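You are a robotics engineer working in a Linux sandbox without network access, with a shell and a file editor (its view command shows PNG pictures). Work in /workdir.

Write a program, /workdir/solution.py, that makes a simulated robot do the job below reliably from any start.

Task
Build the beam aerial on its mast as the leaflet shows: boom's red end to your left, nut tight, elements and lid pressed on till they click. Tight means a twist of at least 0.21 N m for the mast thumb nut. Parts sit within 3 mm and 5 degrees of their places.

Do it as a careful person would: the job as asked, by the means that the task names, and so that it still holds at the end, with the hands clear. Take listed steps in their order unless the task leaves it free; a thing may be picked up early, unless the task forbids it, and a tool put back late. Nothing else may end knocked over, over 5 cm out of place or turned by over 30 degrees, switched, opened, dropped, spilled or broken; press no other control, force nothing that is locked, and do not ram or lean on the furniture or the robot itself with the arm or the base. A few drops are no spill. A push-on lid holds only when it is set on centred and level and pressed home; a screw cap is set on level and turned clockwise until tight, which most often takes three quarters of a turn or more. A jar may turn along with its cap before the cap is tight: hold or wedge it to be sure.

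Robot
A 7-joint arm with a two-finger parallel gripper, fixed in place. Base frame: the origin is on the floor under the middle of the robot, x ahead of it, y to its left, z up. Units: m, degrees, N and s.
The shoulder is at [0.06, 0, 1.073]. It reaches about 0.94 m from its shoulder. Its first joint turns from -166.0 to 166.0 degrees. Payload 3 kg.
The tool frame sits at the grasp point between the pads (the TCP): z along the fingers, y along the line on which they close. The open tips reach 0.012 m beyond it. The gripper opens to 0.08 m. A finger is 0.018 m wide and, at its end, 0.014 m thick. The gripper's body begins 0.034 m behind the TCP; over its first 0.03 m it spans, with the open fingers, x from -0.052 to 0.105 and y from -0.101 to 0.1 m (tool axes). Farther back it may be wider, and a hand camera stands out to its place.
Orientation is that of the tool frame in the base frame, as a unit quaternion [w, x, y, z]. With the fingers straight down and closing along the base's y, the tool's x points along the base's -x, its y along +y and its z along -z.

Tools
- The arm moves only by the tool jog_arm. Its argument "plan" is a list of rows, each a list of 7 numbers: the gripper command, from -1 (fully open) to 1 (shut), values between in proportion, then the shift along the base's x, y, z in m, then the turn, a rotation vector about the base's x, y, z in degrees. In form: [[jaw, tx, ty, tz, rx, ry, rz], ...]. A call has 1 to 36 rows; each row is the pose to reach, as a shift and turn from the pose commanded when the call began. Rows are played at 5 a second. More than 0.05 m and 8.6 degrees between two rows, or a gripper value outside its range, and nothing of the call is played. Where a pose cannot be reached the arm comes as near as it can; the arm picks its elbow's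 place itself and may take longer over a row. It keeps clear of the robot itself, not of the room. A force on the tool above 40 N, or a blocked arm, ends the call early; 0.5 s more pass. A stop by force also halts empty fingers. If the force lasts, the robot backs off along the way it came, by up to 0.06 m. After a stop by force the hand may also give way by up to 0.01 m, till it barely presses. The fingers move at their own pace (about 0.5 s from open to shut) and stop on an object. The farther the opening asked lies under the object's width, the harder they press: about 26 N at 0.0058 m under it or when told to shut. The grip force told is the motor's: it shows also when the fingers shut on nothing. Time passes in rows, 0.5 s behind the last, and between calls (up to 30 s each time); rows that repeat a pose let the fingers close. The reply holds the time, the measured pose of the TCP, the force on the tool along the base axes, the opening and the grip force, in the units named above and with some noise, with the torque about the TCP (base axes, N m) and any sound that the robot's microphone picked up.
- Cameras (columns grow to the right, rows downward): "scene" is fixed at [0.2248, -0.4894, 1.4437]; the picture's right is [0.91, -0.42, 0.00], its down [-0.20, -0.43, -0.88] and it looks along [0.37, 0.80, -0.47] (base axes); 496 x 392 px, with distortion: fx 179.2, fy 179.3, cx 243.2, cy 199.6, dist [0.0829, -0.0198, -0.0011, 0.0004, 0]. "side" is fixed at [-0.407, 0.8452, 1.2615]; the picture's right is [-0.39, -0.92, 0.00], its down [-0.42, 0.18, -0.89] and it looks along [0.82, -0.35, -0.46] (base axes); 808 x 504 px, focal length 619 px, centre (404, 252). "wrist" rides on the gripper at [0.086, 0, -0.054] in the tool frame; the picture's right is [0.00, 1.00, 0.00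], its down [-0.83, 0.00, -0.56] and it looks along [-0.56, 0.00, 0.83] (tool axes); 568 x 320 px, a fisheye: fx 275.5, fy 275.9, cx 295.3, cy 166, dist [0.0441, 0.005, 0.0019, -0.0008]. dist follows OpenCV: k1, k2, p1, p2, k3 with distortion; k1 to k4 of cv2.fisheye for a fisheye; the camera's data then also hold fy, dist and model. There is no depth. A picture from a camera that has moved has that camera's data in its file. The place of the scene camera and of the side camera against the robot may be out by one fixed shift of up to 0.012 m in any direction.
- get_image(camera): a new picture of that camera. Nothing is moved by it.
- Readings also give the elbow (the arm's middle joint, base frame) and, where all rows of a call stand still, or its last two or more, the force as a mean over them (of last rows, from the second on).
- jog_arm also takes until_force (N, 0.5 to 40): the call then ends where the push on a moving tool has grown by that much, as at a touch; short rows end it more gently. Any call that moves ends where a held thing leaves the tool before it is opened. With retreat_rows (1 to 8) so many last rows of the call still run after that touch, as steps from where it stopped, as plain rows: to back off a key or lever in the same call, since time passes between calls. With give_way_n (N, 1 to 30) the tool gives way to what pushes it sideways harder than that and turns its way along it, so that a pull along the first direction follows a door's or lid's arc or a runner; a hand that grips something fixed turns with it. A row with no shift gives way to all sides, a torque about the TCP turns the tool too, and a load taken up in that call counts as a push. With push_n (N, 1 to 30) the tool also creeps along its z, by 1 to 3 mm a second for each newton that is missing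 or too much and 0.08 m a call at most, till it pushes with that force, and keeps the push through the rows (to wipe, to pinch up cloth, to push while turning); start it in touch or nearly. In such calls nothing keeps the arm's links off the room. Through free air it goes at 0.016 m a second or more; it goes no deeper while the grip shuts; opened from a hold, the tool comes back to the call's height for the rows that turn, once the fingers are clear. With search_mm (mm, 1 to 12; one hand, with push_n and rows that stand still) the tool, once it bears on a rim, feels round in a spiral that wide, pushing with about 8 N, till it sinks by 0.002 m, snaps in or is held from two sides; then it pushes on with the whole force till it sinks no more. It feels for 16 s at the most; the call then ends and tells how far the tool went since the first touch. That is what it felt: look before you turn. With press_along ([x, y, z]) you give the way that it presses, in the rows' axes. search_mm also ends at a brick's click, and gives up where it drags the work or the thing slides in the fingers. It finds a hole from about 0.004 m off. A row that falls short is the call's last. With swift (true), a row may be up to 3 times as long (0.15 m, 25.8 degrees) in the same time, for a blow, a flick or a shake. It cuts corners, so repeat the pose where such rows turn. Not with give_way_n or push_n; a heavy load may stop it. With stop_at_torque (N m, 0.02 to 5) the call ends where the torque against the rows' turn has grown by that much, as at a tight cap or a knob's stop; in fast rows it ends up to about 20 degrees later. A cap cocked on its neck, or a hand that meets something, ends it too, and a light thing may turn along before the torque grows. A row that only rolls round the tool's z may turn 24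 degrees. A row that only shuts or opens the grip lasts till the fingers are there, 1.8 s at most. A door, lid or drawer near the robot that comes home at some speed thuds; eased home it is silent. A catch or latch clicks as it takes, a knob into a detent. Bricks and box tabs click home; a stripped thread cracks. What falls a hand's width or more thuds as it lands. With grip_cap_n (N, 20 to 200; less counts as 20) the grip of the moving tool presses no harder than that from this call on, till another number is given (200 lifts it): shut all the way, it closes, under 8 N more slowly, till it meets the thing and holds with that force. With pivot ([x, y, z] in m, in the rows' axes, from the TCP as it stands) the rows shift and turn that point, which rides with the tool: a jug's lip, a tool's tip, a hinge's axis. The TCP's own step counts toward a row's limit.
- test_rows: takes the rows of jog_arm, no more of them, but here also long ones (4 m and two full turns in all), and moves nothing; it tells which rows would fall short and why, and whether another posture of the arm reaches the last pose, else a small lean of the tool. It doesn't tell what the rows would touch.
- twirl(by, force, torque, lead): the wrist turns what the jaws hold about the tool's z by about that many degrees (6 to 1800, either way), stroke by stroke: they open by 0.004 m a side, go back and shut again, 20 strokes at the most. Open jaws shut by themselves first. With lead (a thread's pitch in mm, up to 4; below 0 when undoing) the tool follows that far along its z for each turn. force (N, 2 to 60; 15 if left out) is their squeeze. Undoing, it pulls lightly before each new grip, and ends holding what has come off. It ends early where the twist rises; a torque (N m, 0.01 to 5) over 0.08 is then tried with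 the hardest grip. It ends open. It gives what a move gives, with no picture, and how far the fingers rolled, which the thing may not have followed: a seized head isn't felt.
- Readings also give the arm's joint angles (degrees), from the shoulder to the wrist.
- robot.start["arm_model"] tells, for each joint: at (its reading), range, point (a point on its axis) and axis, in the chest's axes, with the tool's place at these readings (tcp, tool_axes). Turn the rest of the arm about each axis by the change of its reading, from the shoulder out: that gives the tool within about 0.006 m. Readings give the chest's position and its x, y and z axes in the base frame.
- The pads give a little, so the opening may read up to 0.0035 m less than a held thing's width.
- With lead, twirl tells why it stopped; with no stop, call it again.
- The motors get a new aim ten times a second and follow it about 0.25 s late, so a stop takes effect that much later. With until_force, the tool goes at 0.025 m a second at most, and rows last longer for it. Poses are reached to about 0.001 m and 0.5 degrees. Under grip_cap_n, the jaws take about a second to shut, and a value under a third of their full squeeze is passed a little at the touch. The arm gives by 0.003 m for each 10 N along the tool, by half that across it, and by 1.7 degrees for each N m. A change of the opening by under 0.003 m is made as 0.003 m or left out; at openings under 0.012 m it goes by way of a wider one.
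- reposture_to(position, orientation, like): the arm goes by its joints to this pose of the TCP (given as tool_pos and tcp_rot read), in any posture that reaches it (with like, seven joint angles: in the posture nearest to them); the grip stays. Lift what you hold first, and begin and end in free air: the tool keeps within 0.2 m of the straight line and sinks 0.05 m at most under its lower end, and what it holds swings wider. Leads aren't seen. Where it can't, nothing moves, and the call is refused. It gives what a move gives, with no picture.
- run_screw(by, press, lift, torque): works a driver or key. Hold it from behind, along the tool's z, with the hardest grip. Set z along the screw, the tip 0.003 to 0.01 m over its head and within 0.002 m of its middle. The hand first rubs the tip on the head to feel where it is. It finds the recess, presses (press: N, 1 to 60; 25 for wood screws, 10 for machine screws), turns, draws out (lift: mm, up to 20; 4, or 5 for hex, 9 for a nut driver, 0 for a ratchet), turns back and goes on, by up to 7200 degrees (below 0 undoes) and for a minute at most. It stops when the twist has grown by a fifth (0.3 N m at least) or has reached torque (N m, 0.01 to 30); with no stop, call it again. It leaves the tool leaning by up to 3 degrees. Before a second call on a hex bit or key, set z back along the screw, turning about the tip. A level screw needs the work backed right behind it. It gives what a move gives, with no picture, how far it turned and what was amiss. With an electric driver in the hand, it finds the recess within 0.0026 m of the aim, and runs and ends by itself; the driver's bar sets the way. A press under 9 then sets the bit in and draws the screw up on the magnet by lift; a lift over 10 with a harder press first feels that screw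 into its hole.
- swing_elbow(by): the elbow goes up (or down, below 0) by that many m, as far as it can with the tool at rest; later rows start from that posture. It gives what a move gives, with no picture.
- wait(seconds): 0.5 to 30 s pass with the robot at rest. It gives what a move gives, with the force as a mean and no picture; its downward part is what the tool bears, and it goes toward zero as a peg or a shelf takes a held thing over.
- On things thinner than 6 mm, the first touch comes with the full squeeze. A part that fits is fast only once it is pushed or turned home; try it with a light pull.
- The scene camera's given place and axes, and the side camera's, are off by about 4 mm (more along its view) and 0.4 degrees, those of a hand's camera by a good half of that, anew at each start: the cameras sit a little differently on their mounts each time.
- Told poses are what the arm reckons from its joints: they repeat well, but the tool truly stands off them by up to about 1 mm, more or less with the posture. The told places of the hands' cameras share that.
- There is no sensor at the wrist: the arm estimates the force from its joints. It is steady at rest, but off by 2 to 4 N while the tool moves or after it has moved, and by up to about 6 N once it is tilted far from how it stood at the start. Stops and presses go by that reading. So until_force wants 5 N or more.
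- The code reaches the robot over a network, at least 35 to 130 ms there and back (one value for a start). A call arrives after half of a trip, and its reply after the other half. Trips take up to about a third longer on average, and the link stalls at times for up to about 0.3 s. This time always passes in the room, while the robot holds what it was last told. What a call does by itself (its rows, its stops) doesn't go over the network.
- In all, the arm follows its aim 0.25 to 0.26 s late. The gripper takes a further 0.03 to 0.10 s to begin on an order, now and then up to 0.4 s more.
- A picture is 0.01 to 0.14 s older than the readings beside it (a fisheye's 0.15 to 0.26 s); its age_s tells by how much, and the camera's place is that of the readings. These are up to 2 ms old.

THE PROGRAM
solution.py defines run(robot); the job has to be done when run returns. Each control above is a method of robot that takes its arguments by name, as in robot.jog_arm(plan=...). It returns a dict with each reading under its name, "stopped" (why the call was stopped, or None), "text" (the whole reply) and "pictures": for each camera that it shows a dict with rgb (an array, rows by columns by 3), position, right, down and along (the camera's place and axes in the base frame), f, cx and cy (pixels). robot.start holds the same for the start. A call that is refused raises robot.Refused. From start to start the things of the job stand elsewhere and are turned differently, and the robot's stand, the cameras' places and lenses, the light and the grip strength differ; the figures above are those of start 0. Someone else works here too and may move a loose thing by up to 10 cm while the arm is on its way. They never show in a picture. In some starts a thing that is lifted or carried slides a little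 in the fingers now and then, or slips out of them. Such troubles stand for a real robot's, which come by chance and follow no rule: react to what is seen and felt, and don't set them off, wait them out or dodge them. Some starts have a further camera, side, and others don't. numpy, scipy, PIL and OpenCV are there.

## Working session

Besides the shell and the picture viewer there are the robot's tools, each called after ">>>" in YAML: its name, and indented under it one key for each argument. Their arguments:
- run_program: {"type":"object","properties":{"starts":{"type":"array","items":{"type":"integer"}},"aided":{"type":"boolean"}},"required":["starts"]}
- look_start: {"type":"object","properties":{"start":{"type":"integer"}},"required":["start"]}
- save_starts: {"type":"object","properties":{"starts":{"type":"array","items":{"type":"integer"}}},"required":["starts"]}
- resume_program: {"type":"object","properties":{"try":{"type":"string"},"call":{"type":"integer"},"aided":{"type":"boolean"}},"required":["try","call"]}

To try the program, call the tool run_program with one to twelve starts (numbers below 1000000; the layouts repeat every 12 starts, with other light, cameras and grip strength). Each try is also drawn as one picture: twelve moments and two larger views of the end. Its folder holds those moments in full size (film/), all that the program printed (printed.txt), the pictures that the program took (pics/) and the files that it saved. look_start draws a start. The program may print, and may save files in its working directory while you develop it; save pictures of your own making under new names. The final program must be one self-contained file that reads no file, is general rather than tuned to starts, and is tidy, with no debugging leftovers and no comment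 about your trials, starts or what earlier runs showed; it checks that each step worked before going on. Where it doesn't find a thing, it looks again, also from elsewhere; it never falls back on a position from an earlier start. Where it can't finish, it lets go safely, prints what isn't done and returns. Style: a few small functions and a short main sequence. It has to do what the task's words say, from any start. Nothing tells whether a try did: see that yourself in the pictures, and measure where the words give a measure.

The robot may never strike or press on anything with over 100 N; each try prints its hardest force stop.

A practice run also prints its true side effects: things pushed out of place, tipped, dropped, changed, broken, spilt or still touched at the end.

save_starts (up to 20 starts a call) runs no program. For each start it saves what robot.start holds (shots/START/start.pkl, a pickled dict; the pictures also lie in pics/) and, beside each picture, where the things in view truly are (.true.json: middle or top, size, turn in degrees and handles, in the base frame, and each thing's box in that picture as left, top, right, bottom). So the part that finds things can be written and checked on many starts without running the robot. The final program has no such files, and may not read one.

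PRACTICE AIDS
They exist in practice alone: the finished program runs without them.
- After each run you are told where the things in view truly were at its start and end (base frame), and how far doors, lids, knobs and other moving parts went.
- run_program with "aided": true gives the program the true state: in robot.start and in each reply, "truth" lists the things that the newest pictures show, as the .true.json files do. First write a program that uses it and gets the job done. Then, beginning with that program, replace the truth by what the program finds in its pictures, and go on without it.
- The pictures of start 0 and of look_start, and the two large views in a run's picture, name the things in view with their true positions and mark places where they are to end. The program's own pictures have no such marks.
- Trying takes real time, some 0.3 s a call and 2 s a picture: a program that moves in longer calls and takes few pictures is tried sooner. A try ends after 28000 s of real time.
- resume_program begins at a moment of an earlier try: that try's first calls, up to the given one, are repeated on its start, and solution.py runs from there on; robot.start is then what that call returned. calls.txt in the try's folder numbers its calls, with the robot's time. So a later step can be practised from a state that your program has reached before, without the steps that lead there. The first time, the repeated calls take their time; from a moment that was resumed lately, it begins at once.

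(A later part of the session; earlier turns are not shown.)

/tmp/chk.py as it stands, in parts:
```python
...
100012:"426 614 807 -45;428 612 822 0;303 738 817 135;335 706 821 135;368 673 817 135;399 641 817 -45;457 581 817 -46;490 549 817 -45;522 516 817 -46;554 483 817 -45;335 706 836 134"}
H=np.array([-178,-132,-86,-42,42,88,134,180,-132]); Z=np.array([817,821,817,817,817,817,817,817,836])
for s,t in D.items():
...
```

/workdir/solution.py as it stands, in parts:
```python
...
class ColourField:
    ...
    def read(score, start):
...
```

>>> run_program:
  starts: [300001,300002,300003,300004,300005,300006,300007,300008,300009,300010,300011,300012]

```text
start 300001: the program ran to its end; ended at 848 s after 401 calls; force stops 0; side effects: none; picture: runs/052_start300001/film.png
truly, at the start (base frame, m): aerial boom middle [0.209, 0.469, 0.747], turned -47.0 degrees; mast thumb nut middle [0.511, 0.579, 0.747], turned -6.0 degrees; white reflector element middle [0.356, 0.478, 0.753], turned -56.0 degrees; black dipole element middle [0.251, 0.639, 0.757], turned -35.0 degrees; red director element middle [0.454, 0.343, 0.75], turned -169.0 degrees; orange director element middle [0.208, 0.738, 0.75], turned 50.0 degrees; yellow director element middle [0.346, 0.577, 0.753], turned -42.0 degrees; green director element middle [0.143, 0.653, 0.753], turned -35.0 degrees; blue director element middle [0.415, 0.43, 0.75], turned -38.0 degrees; purple director element middle [0.272, 0.581, 0.753], turned -46.0 degrees; dipole lid middle [0.314, 0.805, 0.746], turned -123.0 degrees
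truly, at the end (base frame, m): aerial boom middle [0.39, 0.649, 0.807], turned -45.0 degrees; mast thumb nut middle [0.392, 0.647, 0.822], turned 129.0 degrees; white reflector element middle [0.267, 0.773, 0.817], turned -45.0 degrees; black dipole element middle [0.299, 0.74, 0.821], turned -45.0 degrees; red director element middle [0.332, 0.707, 0.817], turned -45.0 degrees; orange director element middle [0.363, 0.676, 0.817], turned -45.0 degrees; yellow director element middle [0.422, 0.617, 0.817], turned -45.0 degrees; green director element middle [0.455, 0.584, 0.817], turned -45.0 degrees; blue director element middle [0.487, 0.552, 0.817], turned 135.0 degrees; purple director element middle [0.52, 0.519, 0.817], turned -45.0 degrees; dipole lid middle [0.299, 0.74, 0.836], turned -45.0 degrees; beam aerial leaflet middle [0.563, 0.769, 0.873], turned -43.0 degrees; blue test plug middle [0.116, 0.843, 0.746], turned -45.0 degrees; blue test plug middle [0.08, 0.88, 0.746], turned -45.0 degrees; blue test lead middle [0.013, 0.777, 0.743]; black test plug middle [0.042, 0.917, 0.746], turned -45.0 degrees
The nut is tight.
The aerial is built.

start 300002: the program ran to its end; ended at 906 s after 442 calls; force stops 0; side effects: none; picture: runs/052_start300002/film.png
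truly, at the start (base frame, m): aerial boom middle [0.211, 0.464, 0.747], turned -43.0 degrees; mast thumb nut middle [0.589, 0.503, 0.747], turned -138.0 degrees; white reflector element middle [0.343, 0.484, 0.753], turned -49.0 degrees; black dipole element middle [0.244, 0.607, 0.757], turned -42.0 degrees; red director element middle [0.461, 0.324, 0.75], turned 53.0 degrees; orange director element middle [0.088, 0.728, 0.75], turned 13.0 degrees; yellow director element middle [0.363, 0.586, 0.753], turned -52.0 degrees; green director element middle [0.248, 0.735, 0.75], turned -13.0 degrees; blue director element middle [0.471, 0.437, 0.75], turned -148.0 degrees; purple director element middle [0.268, 0.56, 0.753], turned -52.0 degrees; dipole lid middle [0.154, 0.778, 0.746], turned -152.0 degrees; swab tube middle [0.509, 0.226, 0.783], turned -35.0 degrees; flux jar middle [0.569, 0.286, 0.764], turned -35.0 degrees; alcohol bottle middle [0.629, 0.346, 0.789], turned -35.0 degrees
truly, at the end (base frame, m): aerial boom middle [0.39, 0.649, 0.807], turned -45.0 degrees; mast thumb nut middle [0.392, 0.647, 0.822], turned -83.0 degrees; white reflector element middle [0.267, 0.773, 0.817], turned -45.0 degrees; black dipole element middle [0.3, 0.74, 0.821], turned -45.0 degrees; red director element middle [0.332, 0.708, 0.817], turned 135.0 degrees; orange director element middle [0.363, 0.677, 0.817], turned -45.0 degrees; yellow director element middle [0.423, 0.617, 0.817], turned 135.0 degrees; green director element middle [0.455, 0.585, 0.817], turned -44.0 degrees; blue director element middle [0.487, 0.552, 0.817], turned -45.0 degrees; purple director element middle [0.52, 0.52, 0.817], turned -45.0 degrees; dipole lid middle [0.3, 0.74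, 0.836], turned -45.0 degrees; beam aerial leaflet middle [0.492, 0.791, 0.873], turned -29.0 degrees; blue test plug middle [0.116, 0.843, 0.746], turned -45.0 degrees; blue test plug middle [0.08, 0.88, 0.746], turned -45.0 degrees; blue test lead middle [0.013, 0.777, 0.743]; black test plug middle [0.042, 0.917, 0.746], turned -45.0 degrees
The nut is tight.
The aerial is built.

start 300003: the program ran to its end; ended at 937 s after 475 calls; force stops 0; side effects: none; picture: runs/052_start300003/film.png
truly, at the start (base frame, m): aerial boom middle [0.32, 0.425, 0.747], turned -41.0 degrees; mast thumb nut middle [0.667, 0.496, 0.747], turned -88.0 degrees; white reflector element middle [0.538, 0.443, 0.75], turned 145.0 degrees; black dipole element middle [0.376, 0.536, 0.757], turned -40.0 degrees; red director element middle [0.554, 0.306, 0.75], turned 143.0 degrees; orange director element middle [0.251, 0.664, 0.75], turned -48.0 degrees; yellow director element middle [0.469, 0.47, 0.75], turned -31.0 degrees; green director element middle [0.353, 0.628, 0.753], turned -25.0 degrees; blue director element middle [0.539, 0.372, 0.753], turned -42.0 degrees; purple director element middle [0.412, 0.497, 0.753], turned -50.0 degrees; dipole lid middle [0.478, 0.686, 0.746], turned 61.0 degrees
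truly, at the end (base frame, m): aerial boom middle [0.531, 0.579, 0.807], turned -45.0 degrees; mast thumb nut middle [0.534, 0.576, 0.822], turned -68.0 degrees; white reflector element middle [0.408, 0.702, 0.817], turned -45.0 degrees; black dipole element middle [0.441, 0.67, 0.821], turned -45.0 degrees; red director element middle [0.473, 0.637, 0.817], turned 135.0 degrees; orange director element middle [0.504, 0.606, 0.817], turned -45.0 degrees; yellow director element middle [0.564, 0.546, 0.817], turned -45.0 degrees; green director element middle [0.596, 0.514, 0.817], turned 135.0 degrees; blue director element middle [0.629, 0.481, 0.817], turned -45.0 degrees; purple director element middle [0.661, 0.449, 0.817], turned -45.0 degrees; dipole lid middle [0.441, 0.67, 0.836], turned 135.0 degrees; blue test plug middle [0.258, 0.772, 0.746], turned -45.0 degrees; beam aerial leaflet middle [0.741, 0.711, 0.873], turned -51.0 degrees; blue test plug middle [0.221, 0.809, 0.746], turned -45.0 degrees; blue test lead middle [0.154, 0.706, 0.743]; black test plug middle [0.183, 0.847, 0.746], turned -45.0 degrees
The nut is tight.
The aerial is built.

start 300004: the program ran to its end; ended at 799 s after 381 calls; force stops 0; side effects: none; picture: runs/052_start300004/film.png
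truly, at the start (base frame, m): aerial boom middle [0.197, 0.5, 0.747], turned -44.0 degrees; mast thumb nut middle [0.568, 0.599, 0.747], turned 85.0 degrees; white reflector element middle [0.504, 0.482, 0.75], turned 24.0 degrees; black dipole element middle [0.309, 0.611, 0.757], turned 129.0 degrees; red director element middle [0.522, 0.323, 0.75], turned 78.0 degrees; orange director element middle [0.146, 0.675, 0.75], turned 119.0 degrees; yellow director element middle [0.388, 0.514, 0.753], turned -38.0 degrees; green director element middle [0.234, 0.635, 0.753], turned -57.0 degrees; blue director element middle [0.397, 0.43, 0.753], turned -43.0 degrees; purple director element middle [0.302, 0.512, 0.753], turned -28.0 degrees; dipole lid middle [0.414, 0.777, 0.746], turned -106.0 degrees
truly, at the end (base frame, m): aerial boom middle [0.425, 0.614, 0.807], turned -45.0 degrees; mast thumb nut middle [0.428, 0.612, 0.822], turned -64.0 degrees; white reflector element middle [0.302, 0.737, 0.817], turned -45.0 degrees; black dipole element middle [0.334, 0.704, 0.821], turned 135.0 degrees; red director element middle [0.367, 0.672, 0.817], turned 135.0 degrees; orange director element middle [0.398, 0.641, 0.817], turned -45.0 degrees; yellow director element middle [0.458, 0.582, 0.817], turned -45.0 degrees; green director element middle [0.49, 0.549, 0.817], turned -44.0 degrees; blue director element middle [0.523, 0.517, 0.817], turned -45.0 degrees; purple director element middle [0.556, 0.485, 0.817], turned -45.0 degrees; dipole lid middle [0.334, 0.704, 0.836], turned 135.0 degrees; beam aerial leaflet middle [0.568, 0.848, 0.873], turned -42.0 degrees; blue test plug middle [0.152, 0.808, 0.746], turned -45.0 degrees; blue test plug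 middle [0.115, 0.845, 0.746], turned -45.0 degrees; blue test lead middle [0.048, 0.741, 0.743]; black test plug middle [0.077, 0.882, 0.746], turned -45.0 degrees
The nut is tight.
The aerial is built.

start 300005: the program ran to its end; ended at 942 s after 454 calls; force stops 0; side effects: none; picture: runs/052_start300005/film.png
truly, at the start (base frame, m): aerial boom middle [0.198, 0.483, 0.747], turned -43.0 degrees; mast thumb nut middle [0.567, 0.433, 0.747], turned 127.0 degrees; white reflector element middle [0.489, 0.57, 0.75], turned 54.0 degrees; black dipole element middle [0.233, 0.611, 0.757], turned -43.0 degrees; red director element middle [0.495, 0.377, 0.75], turned -177.0 degrees; orange director element middle [0.149, 0.785, 0.75], turned -81.0 degrees; yellow director element middle [0.37, 0.601, 0.753], turned -41.0 degrees; green director element middle [0.21, 0.656, 0.753], turned -47.0 degrees; blue director element middle [0.365, 0.44, 0.753], turned -59.0 degrees; purple director element middle [0.275, 0.516, 0.753], turned -70.0 degrees; dipole lid middle [0.303, 0.738, 0.746], turned -20.0 degrees; blue test lead middle [0.013, 0.777, 0.743]; blue test plug middle [0.116, 0.843, 0.746], turned -45.0 degrees
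truly, at the end (base frame, m): aerial boom middle [0.39, 0.649, 0.807], turned -45.0 degrees; mast thumb nut middle [0.392, 0.647, 0.822], turned -143.0 degrees; white reflector element middle [0.267, 0.773, 0.817], turned -45.0 degrees; black dipole element middle [0.299, 0.74, 0.821], turned -45.0 degrees; red director element middle [0.332, 0.708, 0.817], turned 135.0 degrees; orange director element middle [0.363, 0.677, 0.817], turned 135.0 degrees; yellow director element middle [0.422, 0.617, 0.817], turned 135.0 degrees; green director element middle [0.455, 0.585, 0.817], turned -45.0 degrees; blue director element middle [0.487, 0.552, 0.817], turned -45.0 degrees; purple director element middle [0.52, 0.519, 0.817], turned -45.0 degrees; dipole lid middle [0.299, 0.74, 0.836], turned -45.0 degrees; beam aerial leaflet middle [0.46, 0.846, 0.873], turned -46.0 degrees; blue test plug middle [0.116, 0.843, 0.746], turned -45.0 degrees; blue test plug middle [0.08, 0.88, 0.746], turned -45.0 degrees; blue test lead middle [0.013, 0.777, 0.743]; black test plug middle [0.042, 0.917, 0.746], turned -45.0 degrees
The nut is tight.
the part slipped out of the fingers; looking again
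The aerial is built.

start 300006: the program ran to its end; ended at 898 s after 420 calls; force stops 0; side effects: none; picture: runs/052_start300006/film.png
truly, at the start (base frame, m): aerial boom middle [0.398, 0.218, 0.747], turned -42.0 degrees; mast thumb nut middle [0.701, 0.306, 0.747], turned -24.0 degrees; white reflector element middle [0.576, 0.179, 0.753], turned -42.0 degrees; black dipole element middle [0.467, 0.349, 0.757], turned -41.0 degrees; red director element middle [0.801, 0.139, 0.75], turned 96.0 degrees; orange director element middle [0.317, 0.43, 0.75], turned -87.0 degrees; yellow director element middle [0.595, 0.3, 0.753], turned -34.0 degrees; green director element middle [0.412, 0.391, 0.753], turned -50.0 degrees; blue director element middle [0.619, 0.13, 0.753], turned -35.0 degrees; purple director element middle [0.487, 0.281, 0.75], turned 149.0 degrees; dipole lid middle [0.516, 0.622, 0.746], turned -148.0 degrees; swab tube middle [0.721, -0.057, 0.783], turned -35.0 degrees
truly, at the end (base frame, m): aerial boom middle [0.602, 0.367, 0.807], turned -45.0 degrees; mast thumb nut middle [0.605, 0.364, 0.822], turned -65.0 degrees; white reflector element middle [0.479, 0.49, 0.817], turned -45.0 degrees; black dipole element middle [0.511, 0.458, 0.821], turned -45.0 degrees; red director element middle [0.544, 0.425, 0.817], turned -45.0 degrees; orange director element middle [0.575, 0.394, 0.817], turned -45.0 degrees; yellow director element middle [0.634, 0.335, 0.817], turned -45.0 degrees; green director element middle [0.667, 0.302, 0.817], turned -45.0 degrees; blue director element middle [0.699, 0.27, 0.817], turned -45.0 degrees; purple director element middle [0.732, 0.237, 0.817], turned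 -45.0 degrees; dipole lid middle [0.511, 0.458, 0.836], turned 135.0 degrees; blue test plug middle [0.328, 0.56, 0.746], turned -45.0 degrees; beam aerial leaflet middle [0.814, 0.461, 0.873], turned -61.0 degrees; blue test plug middle [0.292, 0.597, 0.746], turned -45.0 degrees; blue test lead middle [0.225, 0.494, 0.743]; black test plug middle [0.254, 0.635, 0.746], turned -45.0 degrees
The nut is tight.
The aerial is built.

start 300007: the program ran to its end; ended at 909 s after 438 calls; force stops 0; side effects: none; picture: runs/052_start300007/film.png
truly, at the start (base frame, m): aerial boom middle [0.408, 0.377, 0.747], turned 3.0 degrees; mast thumb nut middle [0.691, 0.569, 0.747], turned 174.0 degrees; white reflector element middle [0.521, 0.582, 0.753], turned 4.0 degrees; black dipole element middle [0.317, 0.479, 0.757], turned 5.0 degrees; red director element middle [0.666, 0.456, 0.75], turned -166.0 degrees; orange director element middle [0.187, 0.565, 0.75], turned 25.0 degrees; yellow director element middle [0.447, 0.532, 0.75], turned -7.0 degrees; green director element middle [0.248, 0.503, 0.753], turned -2.0 degrees; blue director element middle [0.576, 0.61, 0.753], turned -9.0 degrees; purple director element middle [0.385, 0.495, 0.753], turned -4.0 degrees; dipole lid middle [0.274, 0.75, 0.746], turned -39.0 degrees; blue test lead middle [0.06, 0.458, 0.743]; black test lead middle [-0.045, 0.458, 0.743]; blue test plug middle [0.034, 0.578, 0.746], turned 0.0 degrees; black test plug middle [-0.019, 0.578, 0.746], turned 0.0 degrees; blue test plug middle [0.086, 0.578, 0.746], turned 0.0 degrees
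truly, at the end (base frame, m): aerial boom middle [0.417, 0.635, 0.807], turned 0.0 degrees; mast thumb nut middle [0.42, 0.635, 0.822], turned 136.0 degrees; white reflector element middle [0.242, 0.636, 0.817], turned 0.0 degrees; black dipole element middle [0.288, 0.636, 0.821], turned 0.0 degrees; red director element middle [0.334, 0.636, 0.817], turned 0.0 degrees; orange director element middle [0.378, 0.635, 0.817], turned 180.0 degrees; yellow director element middle [0.462, 0.635, 0.817], turned 179.0 degrees; green director element middle [0.508, 0.634, 0.817], turned -1.0 degrees; blue director element middle [0.554, 0.634, 0.817], turned 0.0 degrees; purple director element middle [0.6, 0.634, 0.817], turned 0.0 degrees; dipole lid middle [0.288, 0.636, 0.836], turned 180.0 degrees; blue test plug middle [0.086, 0.578, 0.746], turned 0.0 degrees; blue test plug middle [0.034, 0.578, 0.746], turned 0.0 degrees; beam aerial leaflet middle [0.551, 0.823, 0.873], turned -2.0 degrees; blue test lead middle [0.06, 0.458, 0.743]; black test plug middle [-0.019, 0.578, 0.746], turned 0.0 degrees
The nut is tight.
The aerial is built.

start 300008: the program ran to its end; ended at 1359 s after 721 calls; force stops 0; side effects: none; picture: runs/052_start300008/film.png
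truly, at the start (base frame, m): aerial boom middle [0.476, 0.292, 0.747], turned -89.0 degrees; mast thumb nut middle [0.767, 0.025, 0.747], turned 46.0 degrees; white reflector element middle [0.63, 0.15, 0.75], turned 83.0 degrees; black dipole element middle [0.619, 0.319, 0.757], turned -93.0 degrees; red director element middle [0.508, -0.006, 0.75], turned 161.0 degrees; orange director element middle [0.665, 0.459, 0.75], turned -46.0 degrees; yellow director element middle [0.555, 0.242, 0.753], turned -99.0 degrees; green director element middle [0.554, 0.397, 0.753], turned -95.0 degrees; blue director element middle [0.642, 0.072, 0.75], turned 85.0 degrees; purple director element middle [0.666, 0.257, 0.75], turned 104.0 degrees; dipole lid middle [0.808, 0.46, 0.746], turned 110.0 degrees
truly, at the end (base frame, m): aerial boom middle [0.735, 0.233, 0.807], turned -90.0 degrees; mast thumb nut middle [0.735, 0.23, 0.822], turned 69.0 degrees; white reflector element middle [0.735, 0.408, 0.817], turned -90.0 degrees; black dipole element middle [0.735, 0.362, 0.821], turned -90.0 degrees; red director element middle [0.735, 0.316, 0.817], turned 90.0 degrees; orange director element middle [0.735, 0.272, 0.817], turned -90.0 degrees; yellow director element middle [0.735, 0.188, 0.817], turned -90.0 degrees; green director element middle [0.735, 0.142, 0.817], turned -90.0 degrees; blue director element middle [0.735, 0.096, 0.817], turned -90.0 degrees; purple director element middle [0.735, 0.05, 0.817], turned -90.0 degrees; dipole lid middle [0.735, 0.362, 0.836], turned 90.0 degrees; beam aerial leaflet middle [0.927, 0.189, 0.873], turned -92.0 degrees; blue test plug middle [0.678, 0.564, 0.746], turned -90.0 degrees; blue test plug middle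 [0.678, 0.616, 0.746], turned -90.0 degrees; blue test lead middle [0.558, 0.59, 0.743]; black test plug middle [0.678, 0.669, 0.746], turned -90.0 degrees
The nut is tight.
the part slipped out of the fingers; looking again
the part slipped out of the fingers; looking again
The aerial is built.

start 300009: the program ran to its end; ended at 1089 s after 548 calls; force stops 0; side effects: none; picture: runs/052_start300009/film.png
truly, at the start (base frame, m): aerial boom middle [0.282, 0.437, 0.747], turned -44.0 degrees; mast thumb nut middle [0.483, 0.43, 0.747], turned 135.0 degrees; white reflector element middle [0.468, 0.533, 0.753], turned -43.0 degrees; black dipole element middle [0.339, 0.744, 0.757], turned -35.0 degrees; red director element middle [0.54, 0.355, 0.75], turned -147.0 degrees; orange director element middle [0.131, 0.681, 0.75], turned -88.0 degrees; yellow director element middle [0.273, 0.604, 0.753], turned -50.0 degrees; green director element middle [0.207, 0.626, 0.753], turned -35.0 degrees; blue director element middle [0.54, 0.514, 0.753], turned -66.0 degrees; purple director element middle [0.374, 0.549, 0.75], turned -47.0 degrees; dipole lid middle [0.294, 0.817, 0.746], turned -56.0 degrees
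truly, at the end (base frame, m): aerial boom middle [0.461, 0.65, 0.807], turned -45.0 degrees; mast thumb nut middle [0.463, 0.647, 0.822], turned 164.0 degrees; white reflector element middle [0.338, 0.773, 0.817], turned -45.0 degrees; black dipole element middle [0.37, 0.741, 0.821], turned -45.0 degrees; red director element middle [0.403, 0.708, 0.817], turned 135.0 degrees; orange director element middle [0.434, 0.677, 0.817], turned -45.0 degrees; yellow director element middle [0.493, 0.617, 0.817], turned -45.0 degrees; green director element middle [0.526, 0.585, 0.817], turned -45.0 degrees; blue director element middle [0.558, 0.552, 0.817], turned 135.0 degrees; purple director element middle [0.59, 0.52, 0.817], turned 135.0 degrees; dipole lid middle [0.37, 0.741, 0.836], turned -45.0 degrees; beam aerial leaflet middle [0.585, 0.758, 0.873], turned -47.0 degrees; blue test plug middle [0.187, 0.843, 0.746], turned -45.0 degrees; blue test plug middle [0.15, 0.88, 0.746], turned -45.0 degrees; blue test lead middle [0.084, 0.777, 0.743]; black test plug middle [0.113, 0.917, 0.746], turned -45.0 degrees
The nut is tight.
the part slipped out of the fingers; looking again
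the part slipped out of the fingers; looking again
The aerial is built.

start 300010: the program ran to its end; ended at 895 s after 439 calls; force stops 0; side effects: none; picture: runs/052_start300010/film.png
truly, at the start (base frame, m): aerial boom middle [0.217, 0.465, 0.747], turned -44.0 degrees; mast thumb nut middle [0.593, 0.543, 0.747], turned 164.0 degrees; white reflector element middle [0.441, 0.54, 0.75], turned 32.0 degrees; black dipole element middle [0.233, 0.624, 0.757], turned -47.0 degrees; red director element middle [0.498, 0.414, 0.75], turned -42.0 degrees; orange director element middle [0.179, 0.725, 0.75], turned 128.0 degrees; yellow director element middle [0.346, 0.622, 0.75], turned 6.0 degrees; green director element middle [0.193, 0.658, 0.753], turned -50.0 degrees; blue director element middle [0.384, 0.431, 0.753], turned -45.0 degrees; purple director element middle [0.286, 0.54, 0.753], turned -23.0 degrees; dipole lid middle [0.291, 0.798, 0.746], turned 70.0 degrees
truly, at the end (base frame, m): aerial boom middle [0.39, 0.649, 0.807], turned -45.0 degrees; mast thumb nut middle [0.392, 0.647, 0.822], turned 68.0 degrees; white reflector element middle [0.267, 0.773, 0.817], turned 135.0 degrees; black dipole element middle [0.3, 0.74, 0.821], turned -45.0 degrees; red director element middle [0.332, 0.708, 0.817], turned 135.0 degrees; orange director element middle [0.363, 0.677, 0.817], turned -45.0 degrees; yellow director element middle [0.422, 0.617, 0.817], turned 135.0 degrees; green director element middle [0.455, 0.584, 0.817], turned -45.0 degrees; blue director element middle [0.487, 0.552, 0.817], turned -45.0 degrees; purple director element middle [0.52, 0.519, 0.817], turned -45.0 degrees; dipole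 lid middle [0.3, 0.74, 0.836], turned 135.0 degrees; blue test plug middle [0.116, 0.843, 0.746], turned -45.0 degrees; blue test plug middle [0.08, 0.88, 0.746], turned -45.0 degrees; beam aerial leaflet middle [0.63, 0.733, 0.873], turned -38.0 degrees; blue test lead middle [0.013, 0.777, 0.743]; black test plug middle [0.042, 0.917, 0.746], turned -45.0 degrees
The nut is tight.
The aerial is built.

start 300011: the program ran to its end; ended at 814 s after 383 calls; force stops 0; side effects: none; picture: runs/052_start300011/film.png
truly, at the start (base frame, m): aerial boom middle [0.3, 0.393, 0.747], turned -45.0 degrees; mast thumb nut middle [0.691, 0.368, 0.747], turned 30.0 degrees; white reflector element middle [0.459, 0.372, 0.753], turned -49.0 degrees; black dipole element middle [0.363, 0.53, 0.757], turned -55.0 degrees; red director element middle [0.547, 0.278, 0.753], turned -67.0 degrees; orange director element middle [0.222, 0.62, 0.75], turned 100.0 degrees; yellow director element middle [0.417, 0.393, 0.753], turned -44.0 degrees; green director element middle [0.293, 0.552, 0.75], turned 140.0 degrees; blue director element middle [0.512, 0.335, 0.75], turned -56.0 degrees; purple director element middle [0.446, 0.515, 0.753], turned -40.0 degrees; dipole lid middle [0.356, 0.62, 0.746], turned -158.0 degrees; swab tube middle [0.615, 0.12, 0.783], turned -35.0 degrees; flux jar middle [0.675, 0.18, 0.764], turned -35.0 degrees; alcohol bottle middle [0.735, 0.24, 0.789], turned -35.0 degrees
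truly, at the end (base frame, m): aerial boom middle [0.496, 0.544, 0.807], turned -45.0 degrees; mast thumb nut middle [0.499, 0.541, 0.822], turned 106.0 degrees; white reflector element middle [0.373, 0.667, 0.817], turned -45.0 degrees; black dipole element middle [0.405, 0.634, 0.821], turned -45.0 degrees; red director element middle [0.438, 0.602, 0.817], turned -45.0 degrees; orange director element middle [0.469, 0.571, 0.817], turned -45.0 degrees; yellow director element middle [0.529, 0.511, 0.817], turned -45.0 degrees; green director element middle [0.561, 0.479, 0.817], turned -45.0 degrees; blue director element middle [0.594, 0.447, 0.817], turned -45.0 degrees; purple director element middle [0.626, 0.414, 0.817], turned 135.0 degrees; dipole lid middle [0.405, 0.634, 0.836], turned -46.0 degrees; beam aerial leaflet middle [0.6, 0.676, 0.873], turned -28.0 degrees; blue test plug middle [0.222, 0.737, 0.746], turned -45.0 degrees; blue test plug middle [0.186, 0.774, 0.746], turned -45.0 degrees; blue test lead middle [0.119, 0.67, 0.743]; black test plug middle [0.148, 0.811, 0.746], turned -45.0 degrees
The nut is tight.
The aerial is built.

start 300012: the program ran to its end; ended at 827 s after 388 calls; force stops 0; side effects: none; picture: runs/052_start300012/film.png
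truly, at the start (base frame, m): aerial boom middle [0.25, 0.528, 0.747], turned -45.0 degrees; mast thumb nut middle [0.513, 0.441, 0.747], turned -72.0 degrees; white reflector element middle [0.395, 0.514, 0.753], turned -51.0 degrees; black dipole element middle [0.266, 0.643, 0.757], turned -42.0 degrees; red director element middle [0.441, 0.353, 0.75], turned 104.0 degrees; orange director element middle [0.15, 0.743, 0.75], turned -179.0 degrees; yellow director element middle [0.341, 0.544, 0.753], turned -58.0 degrees; green director element middle [0.305, 0.778, 0.753], turned -53.0 degrees; blue director element middle [0.422, 0.63, 0.753], turned -39.0 degrees; purple director element middle [0.328, 0.619, 0.753], turned -61.0 degrees; dipole lid middle [0.231, 0.841, 0.746], turned -154.0 degrees
truly, at the end (base frame, m): aerial boom middle [0.425, 0.685, 0.807], turned -45.0 degrees; mast thumb nut middle [0.428, 0.682, 0.822], turned -47.0 degrees; white reflector element middle [0.302, 0.808, 0.817], turned 135.0 degrees; black dipole element middle [0.334, 0.776, 0.821], turned -45.0 degrees; red director element middle [0.367, 0.743, 0.817], turned -45.0 degrees; orange director element middle [0.398, 0.712, 0.817], turned -45.0 degrees; yellow director element middle [0.457, 0.653, 0.817], turned -45.0 degrees; green director element middle [0.49, 0.62, 0.817], turned 135.0 degrees; blue director element middle [0.522, 0.588, 0.817], turned 135.0 degrees; purple director element middle [0.555, 0.555, 0.817], turned -45.0 degrees; dipole lid middle [0.334, 0.776, 0.836], turned 135.0 degrees; beam aerial leaflet middle [0.582, 0.844, 0.873], turned -34.0 degrees; blue test plug middle [0.152, 0.879, 0.746], turned -45.0 degrees; blue test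 plug middle [0.115, 0.915, 0.746], turned -45.0 degrees; blue test lead middle [0.048, 0.812, 0.743]; black test plug middle [0.077, 0.953, 0.746], turned -45.0 degrees
The nut is tight.
The aerial is built.
```

```bash
cd /workdir; python3 - <<'EOF'
s=open('/tmp/chk.py').read()
a=s.index('D={'); b=s.index('H=np.array')
D='''D={
300001:"390 649 807 -45;392 647 822 0;267 773 817 -45;299 740 821 -45;332 707 817 -45;363 676 817 -45;422 617 817 -45;455 584 817 -45;487 552 817 135;520 519 817 -45;299 740 836 -45",
300002:"390 649 807 -45;392 647 822 0;267 773 817 -45;300 740 821 -45;332 708 817 135;363 677 817 -45;423 617 817 135;455 585 817 -44;487 552 817 -45;520 520 817 -45;300 740 836 -45",
300003:"531 579 807 -45;534 576 822 0;408 702 817 -45;441 670 821 -45;473 637 817 135;504 606 817 -45;564 546 817 -45;596 514 817 135;629 481 817 -45;661 449 817 -45;441 670 836 135",
300004:"425 614 807 -45;428 612 822 0;302 737 817 -45;334 704 821 135;367 672 817 135;398 641 817 -45;458 582 817 -45;490 549 817 -44;523 517 817 -45;556 485 817 -45;334 704 836 135",
300005:"390 649 807 -45;392 647 822 0;267 773 817 -45;299 740 821 -45;332 708 817 135;363 677 817 135;422 617 817 135;455 585 817 -45;487 552 817 -45;520 519 817 -45;299 740 836 -45",
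300006:"602 367 807 -45;605 364 822 0;479 490 817 -45;511 458 821 -45;544 425 817 -45;575 394 817 -45;634 335 817 -45;667 302 817 -45;699 270 817 -45;732 237 817 -45;511 458 836 135",
300007:"417 635 807 0;420 635 822 0;242 636 817 0;288 636 821 0;334 636 817 0;378 635 817 180;462 635 817 179;508 634 817 -1;554 634 817 0;600 634 817 0;288 636 836 180",
300008:"735 233 807 -90;735 230 822 0;735 408 817 -90;735 362 821 -90;735 316 817 90;735 272 817 -90;735 188 817 -90;735 142 817 -90;735 96 817 -90;735 50 817 -90;735 362 836 90",
300009:"461 650 807 -45;463 647 822 0;338 773 817 -45;370 741 821 -45;403 708 817 135;434 677 817 -45;493 617 817 -45;526 585 817 -45;558 552 817 135;590 520 817 135;370 741 836 -45",
300010:"390 649 807 -45;392 647 822 0;267 773 817 135;300 740 821 -45;332 708 817 135;363 677 817 -45;422 617 817 135;455 584 817 -45;487 552 817 -45;520 519 817 -45;300 740 836 135",
300011:"496 544 807 -45;499 541 822 0;373 667 817 -45;405 634 821 -45;438 602 817 -45;469 571 817 -45;529 511 817 -45;561 479 817 -45;594 447 817 -45;626 414 817 135;405 634 836 -46",
300012:"425 685 807 -45;428 682 822 0;302 808 817 135;334 776 821 -45;367 743 817 -45;398 712 817 -45;457 653 817 -45;490 620 817 135;522 588 817 135;555 555 817 -45;334 776 836 135"}
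'''
exec(s[:a]+D+s[b:])
EOF
cmp solution.py runs/052_start300012/solution.py && cmp solution.py v/sol_052.py && echo "solution.py is the file that ran"; sed -n 1,22p solution.py; grep -n "#" solution.py | grep -v "# -----" | head
```

```text
300001 boom off the mast -0.1 deg | worst part off its hole 1.2 mm, 0.1 deg | off the ideal line 1.1 mm
300002 boom off the mast +0.0 deg | worst part off its hole 1.4 mm, 1.0 deg | off the ideal line 1.4 mm
300003 boom off the mast +0.0 deg | worst part off its hole 0.7 mm, 0.0 deg | off the ideal line 0.7 mm
300004 boom off the mast +0.2 deg | worst part off its hole 1.1 mm, 0.8 deg | off the ideal line 1.5 mm
300005 boom off the mast -0.1 deg | worst part off its hole 1.1 mm, 0.1 deg | off the ideal line 1.0 mm
300006 boom off the mast +0.0 deg | worst part off its hole 1.1 mm, 0.0 deg | off the ideal line 1.1 mm
300007 boom off the mast -0.3 deg | worst part off its hole 0.5 mm, 0.7 deg | off the ideal line 1.0 mm
300008 boom off the mast +0.0 deg | worst part off its hole 0.0 mm, 0.0 deg | off the ideal line 0.0 mm
300009 boom off the mast -0.1 deg | worst part off its hole 1.0 mm, 0.1 deg | off the ideal line 0.9 mm
300010 boom off the mast -0.1 deg | worst part off its hole 1.3 mm, 0.1 deg | off the ideal line 1.4 mm
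300011 boom off the mast +0.0 deg | worst part off its hole 0.8 mm, 1.0 deg | off the ideal line 0.8 mm
300012 boom off the mast +0.0 deg | worst part off its hole 1.1 mm, 0.0 deg | off the ideal line 1.1 mm
solution.py is the file that ran
"""Build the beam aerial on its mast: boom, thumb nut, eight elements, dipole lid.

Every thing is a small model of boxes and cylinders. The models are fitted to the
edges in the hand camera's pictures, and the same models serve to plan grips and
moves that keep clear of everything else.
"""
import collections
import contextlib
import functools
import itertools
from dataclasses import dataclass

import cv2
import numpy as np
from scipy import ndimage
from scipy.spatial import cKDTree
from scipy.spatial.transform import Rotation

MM = 0.001
TABLE = 0.74
UP = np.array([0.0, 0.0, 1.0])

220:# Each colour as log(red/green), log(blue/green) and the mean logarithm, then how far each of them may stray.
231:BRIGHTEST = 250  # Above this a colour channel is clipped.
666:        if thing.name == 'boom':  # It may lie across other parts, and only its holes tell its top from its side.
818:NUT_FALL = 11 * MM  # The nut is too flat to be turned over without letting it go from this height.
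859:    if thing.name != 'lid':  # The lid is hollow: a pad would sink into its open side.
1136:# Where the hand camera aims on the bench (x, y), from how far, and the tool's yaw and tilt.
```

View /workdir/runs/052_start300008/film.png

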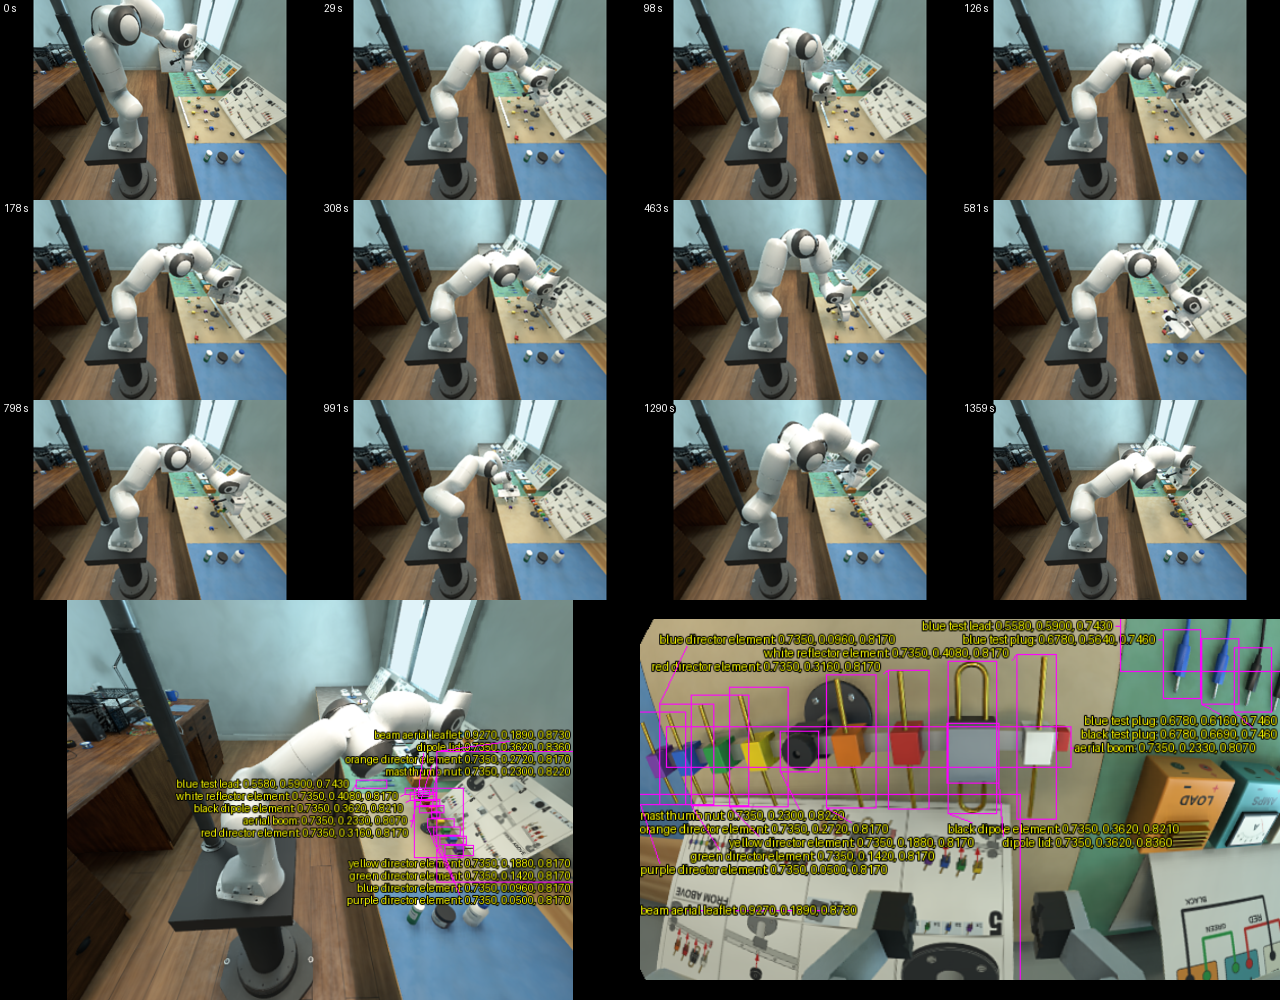

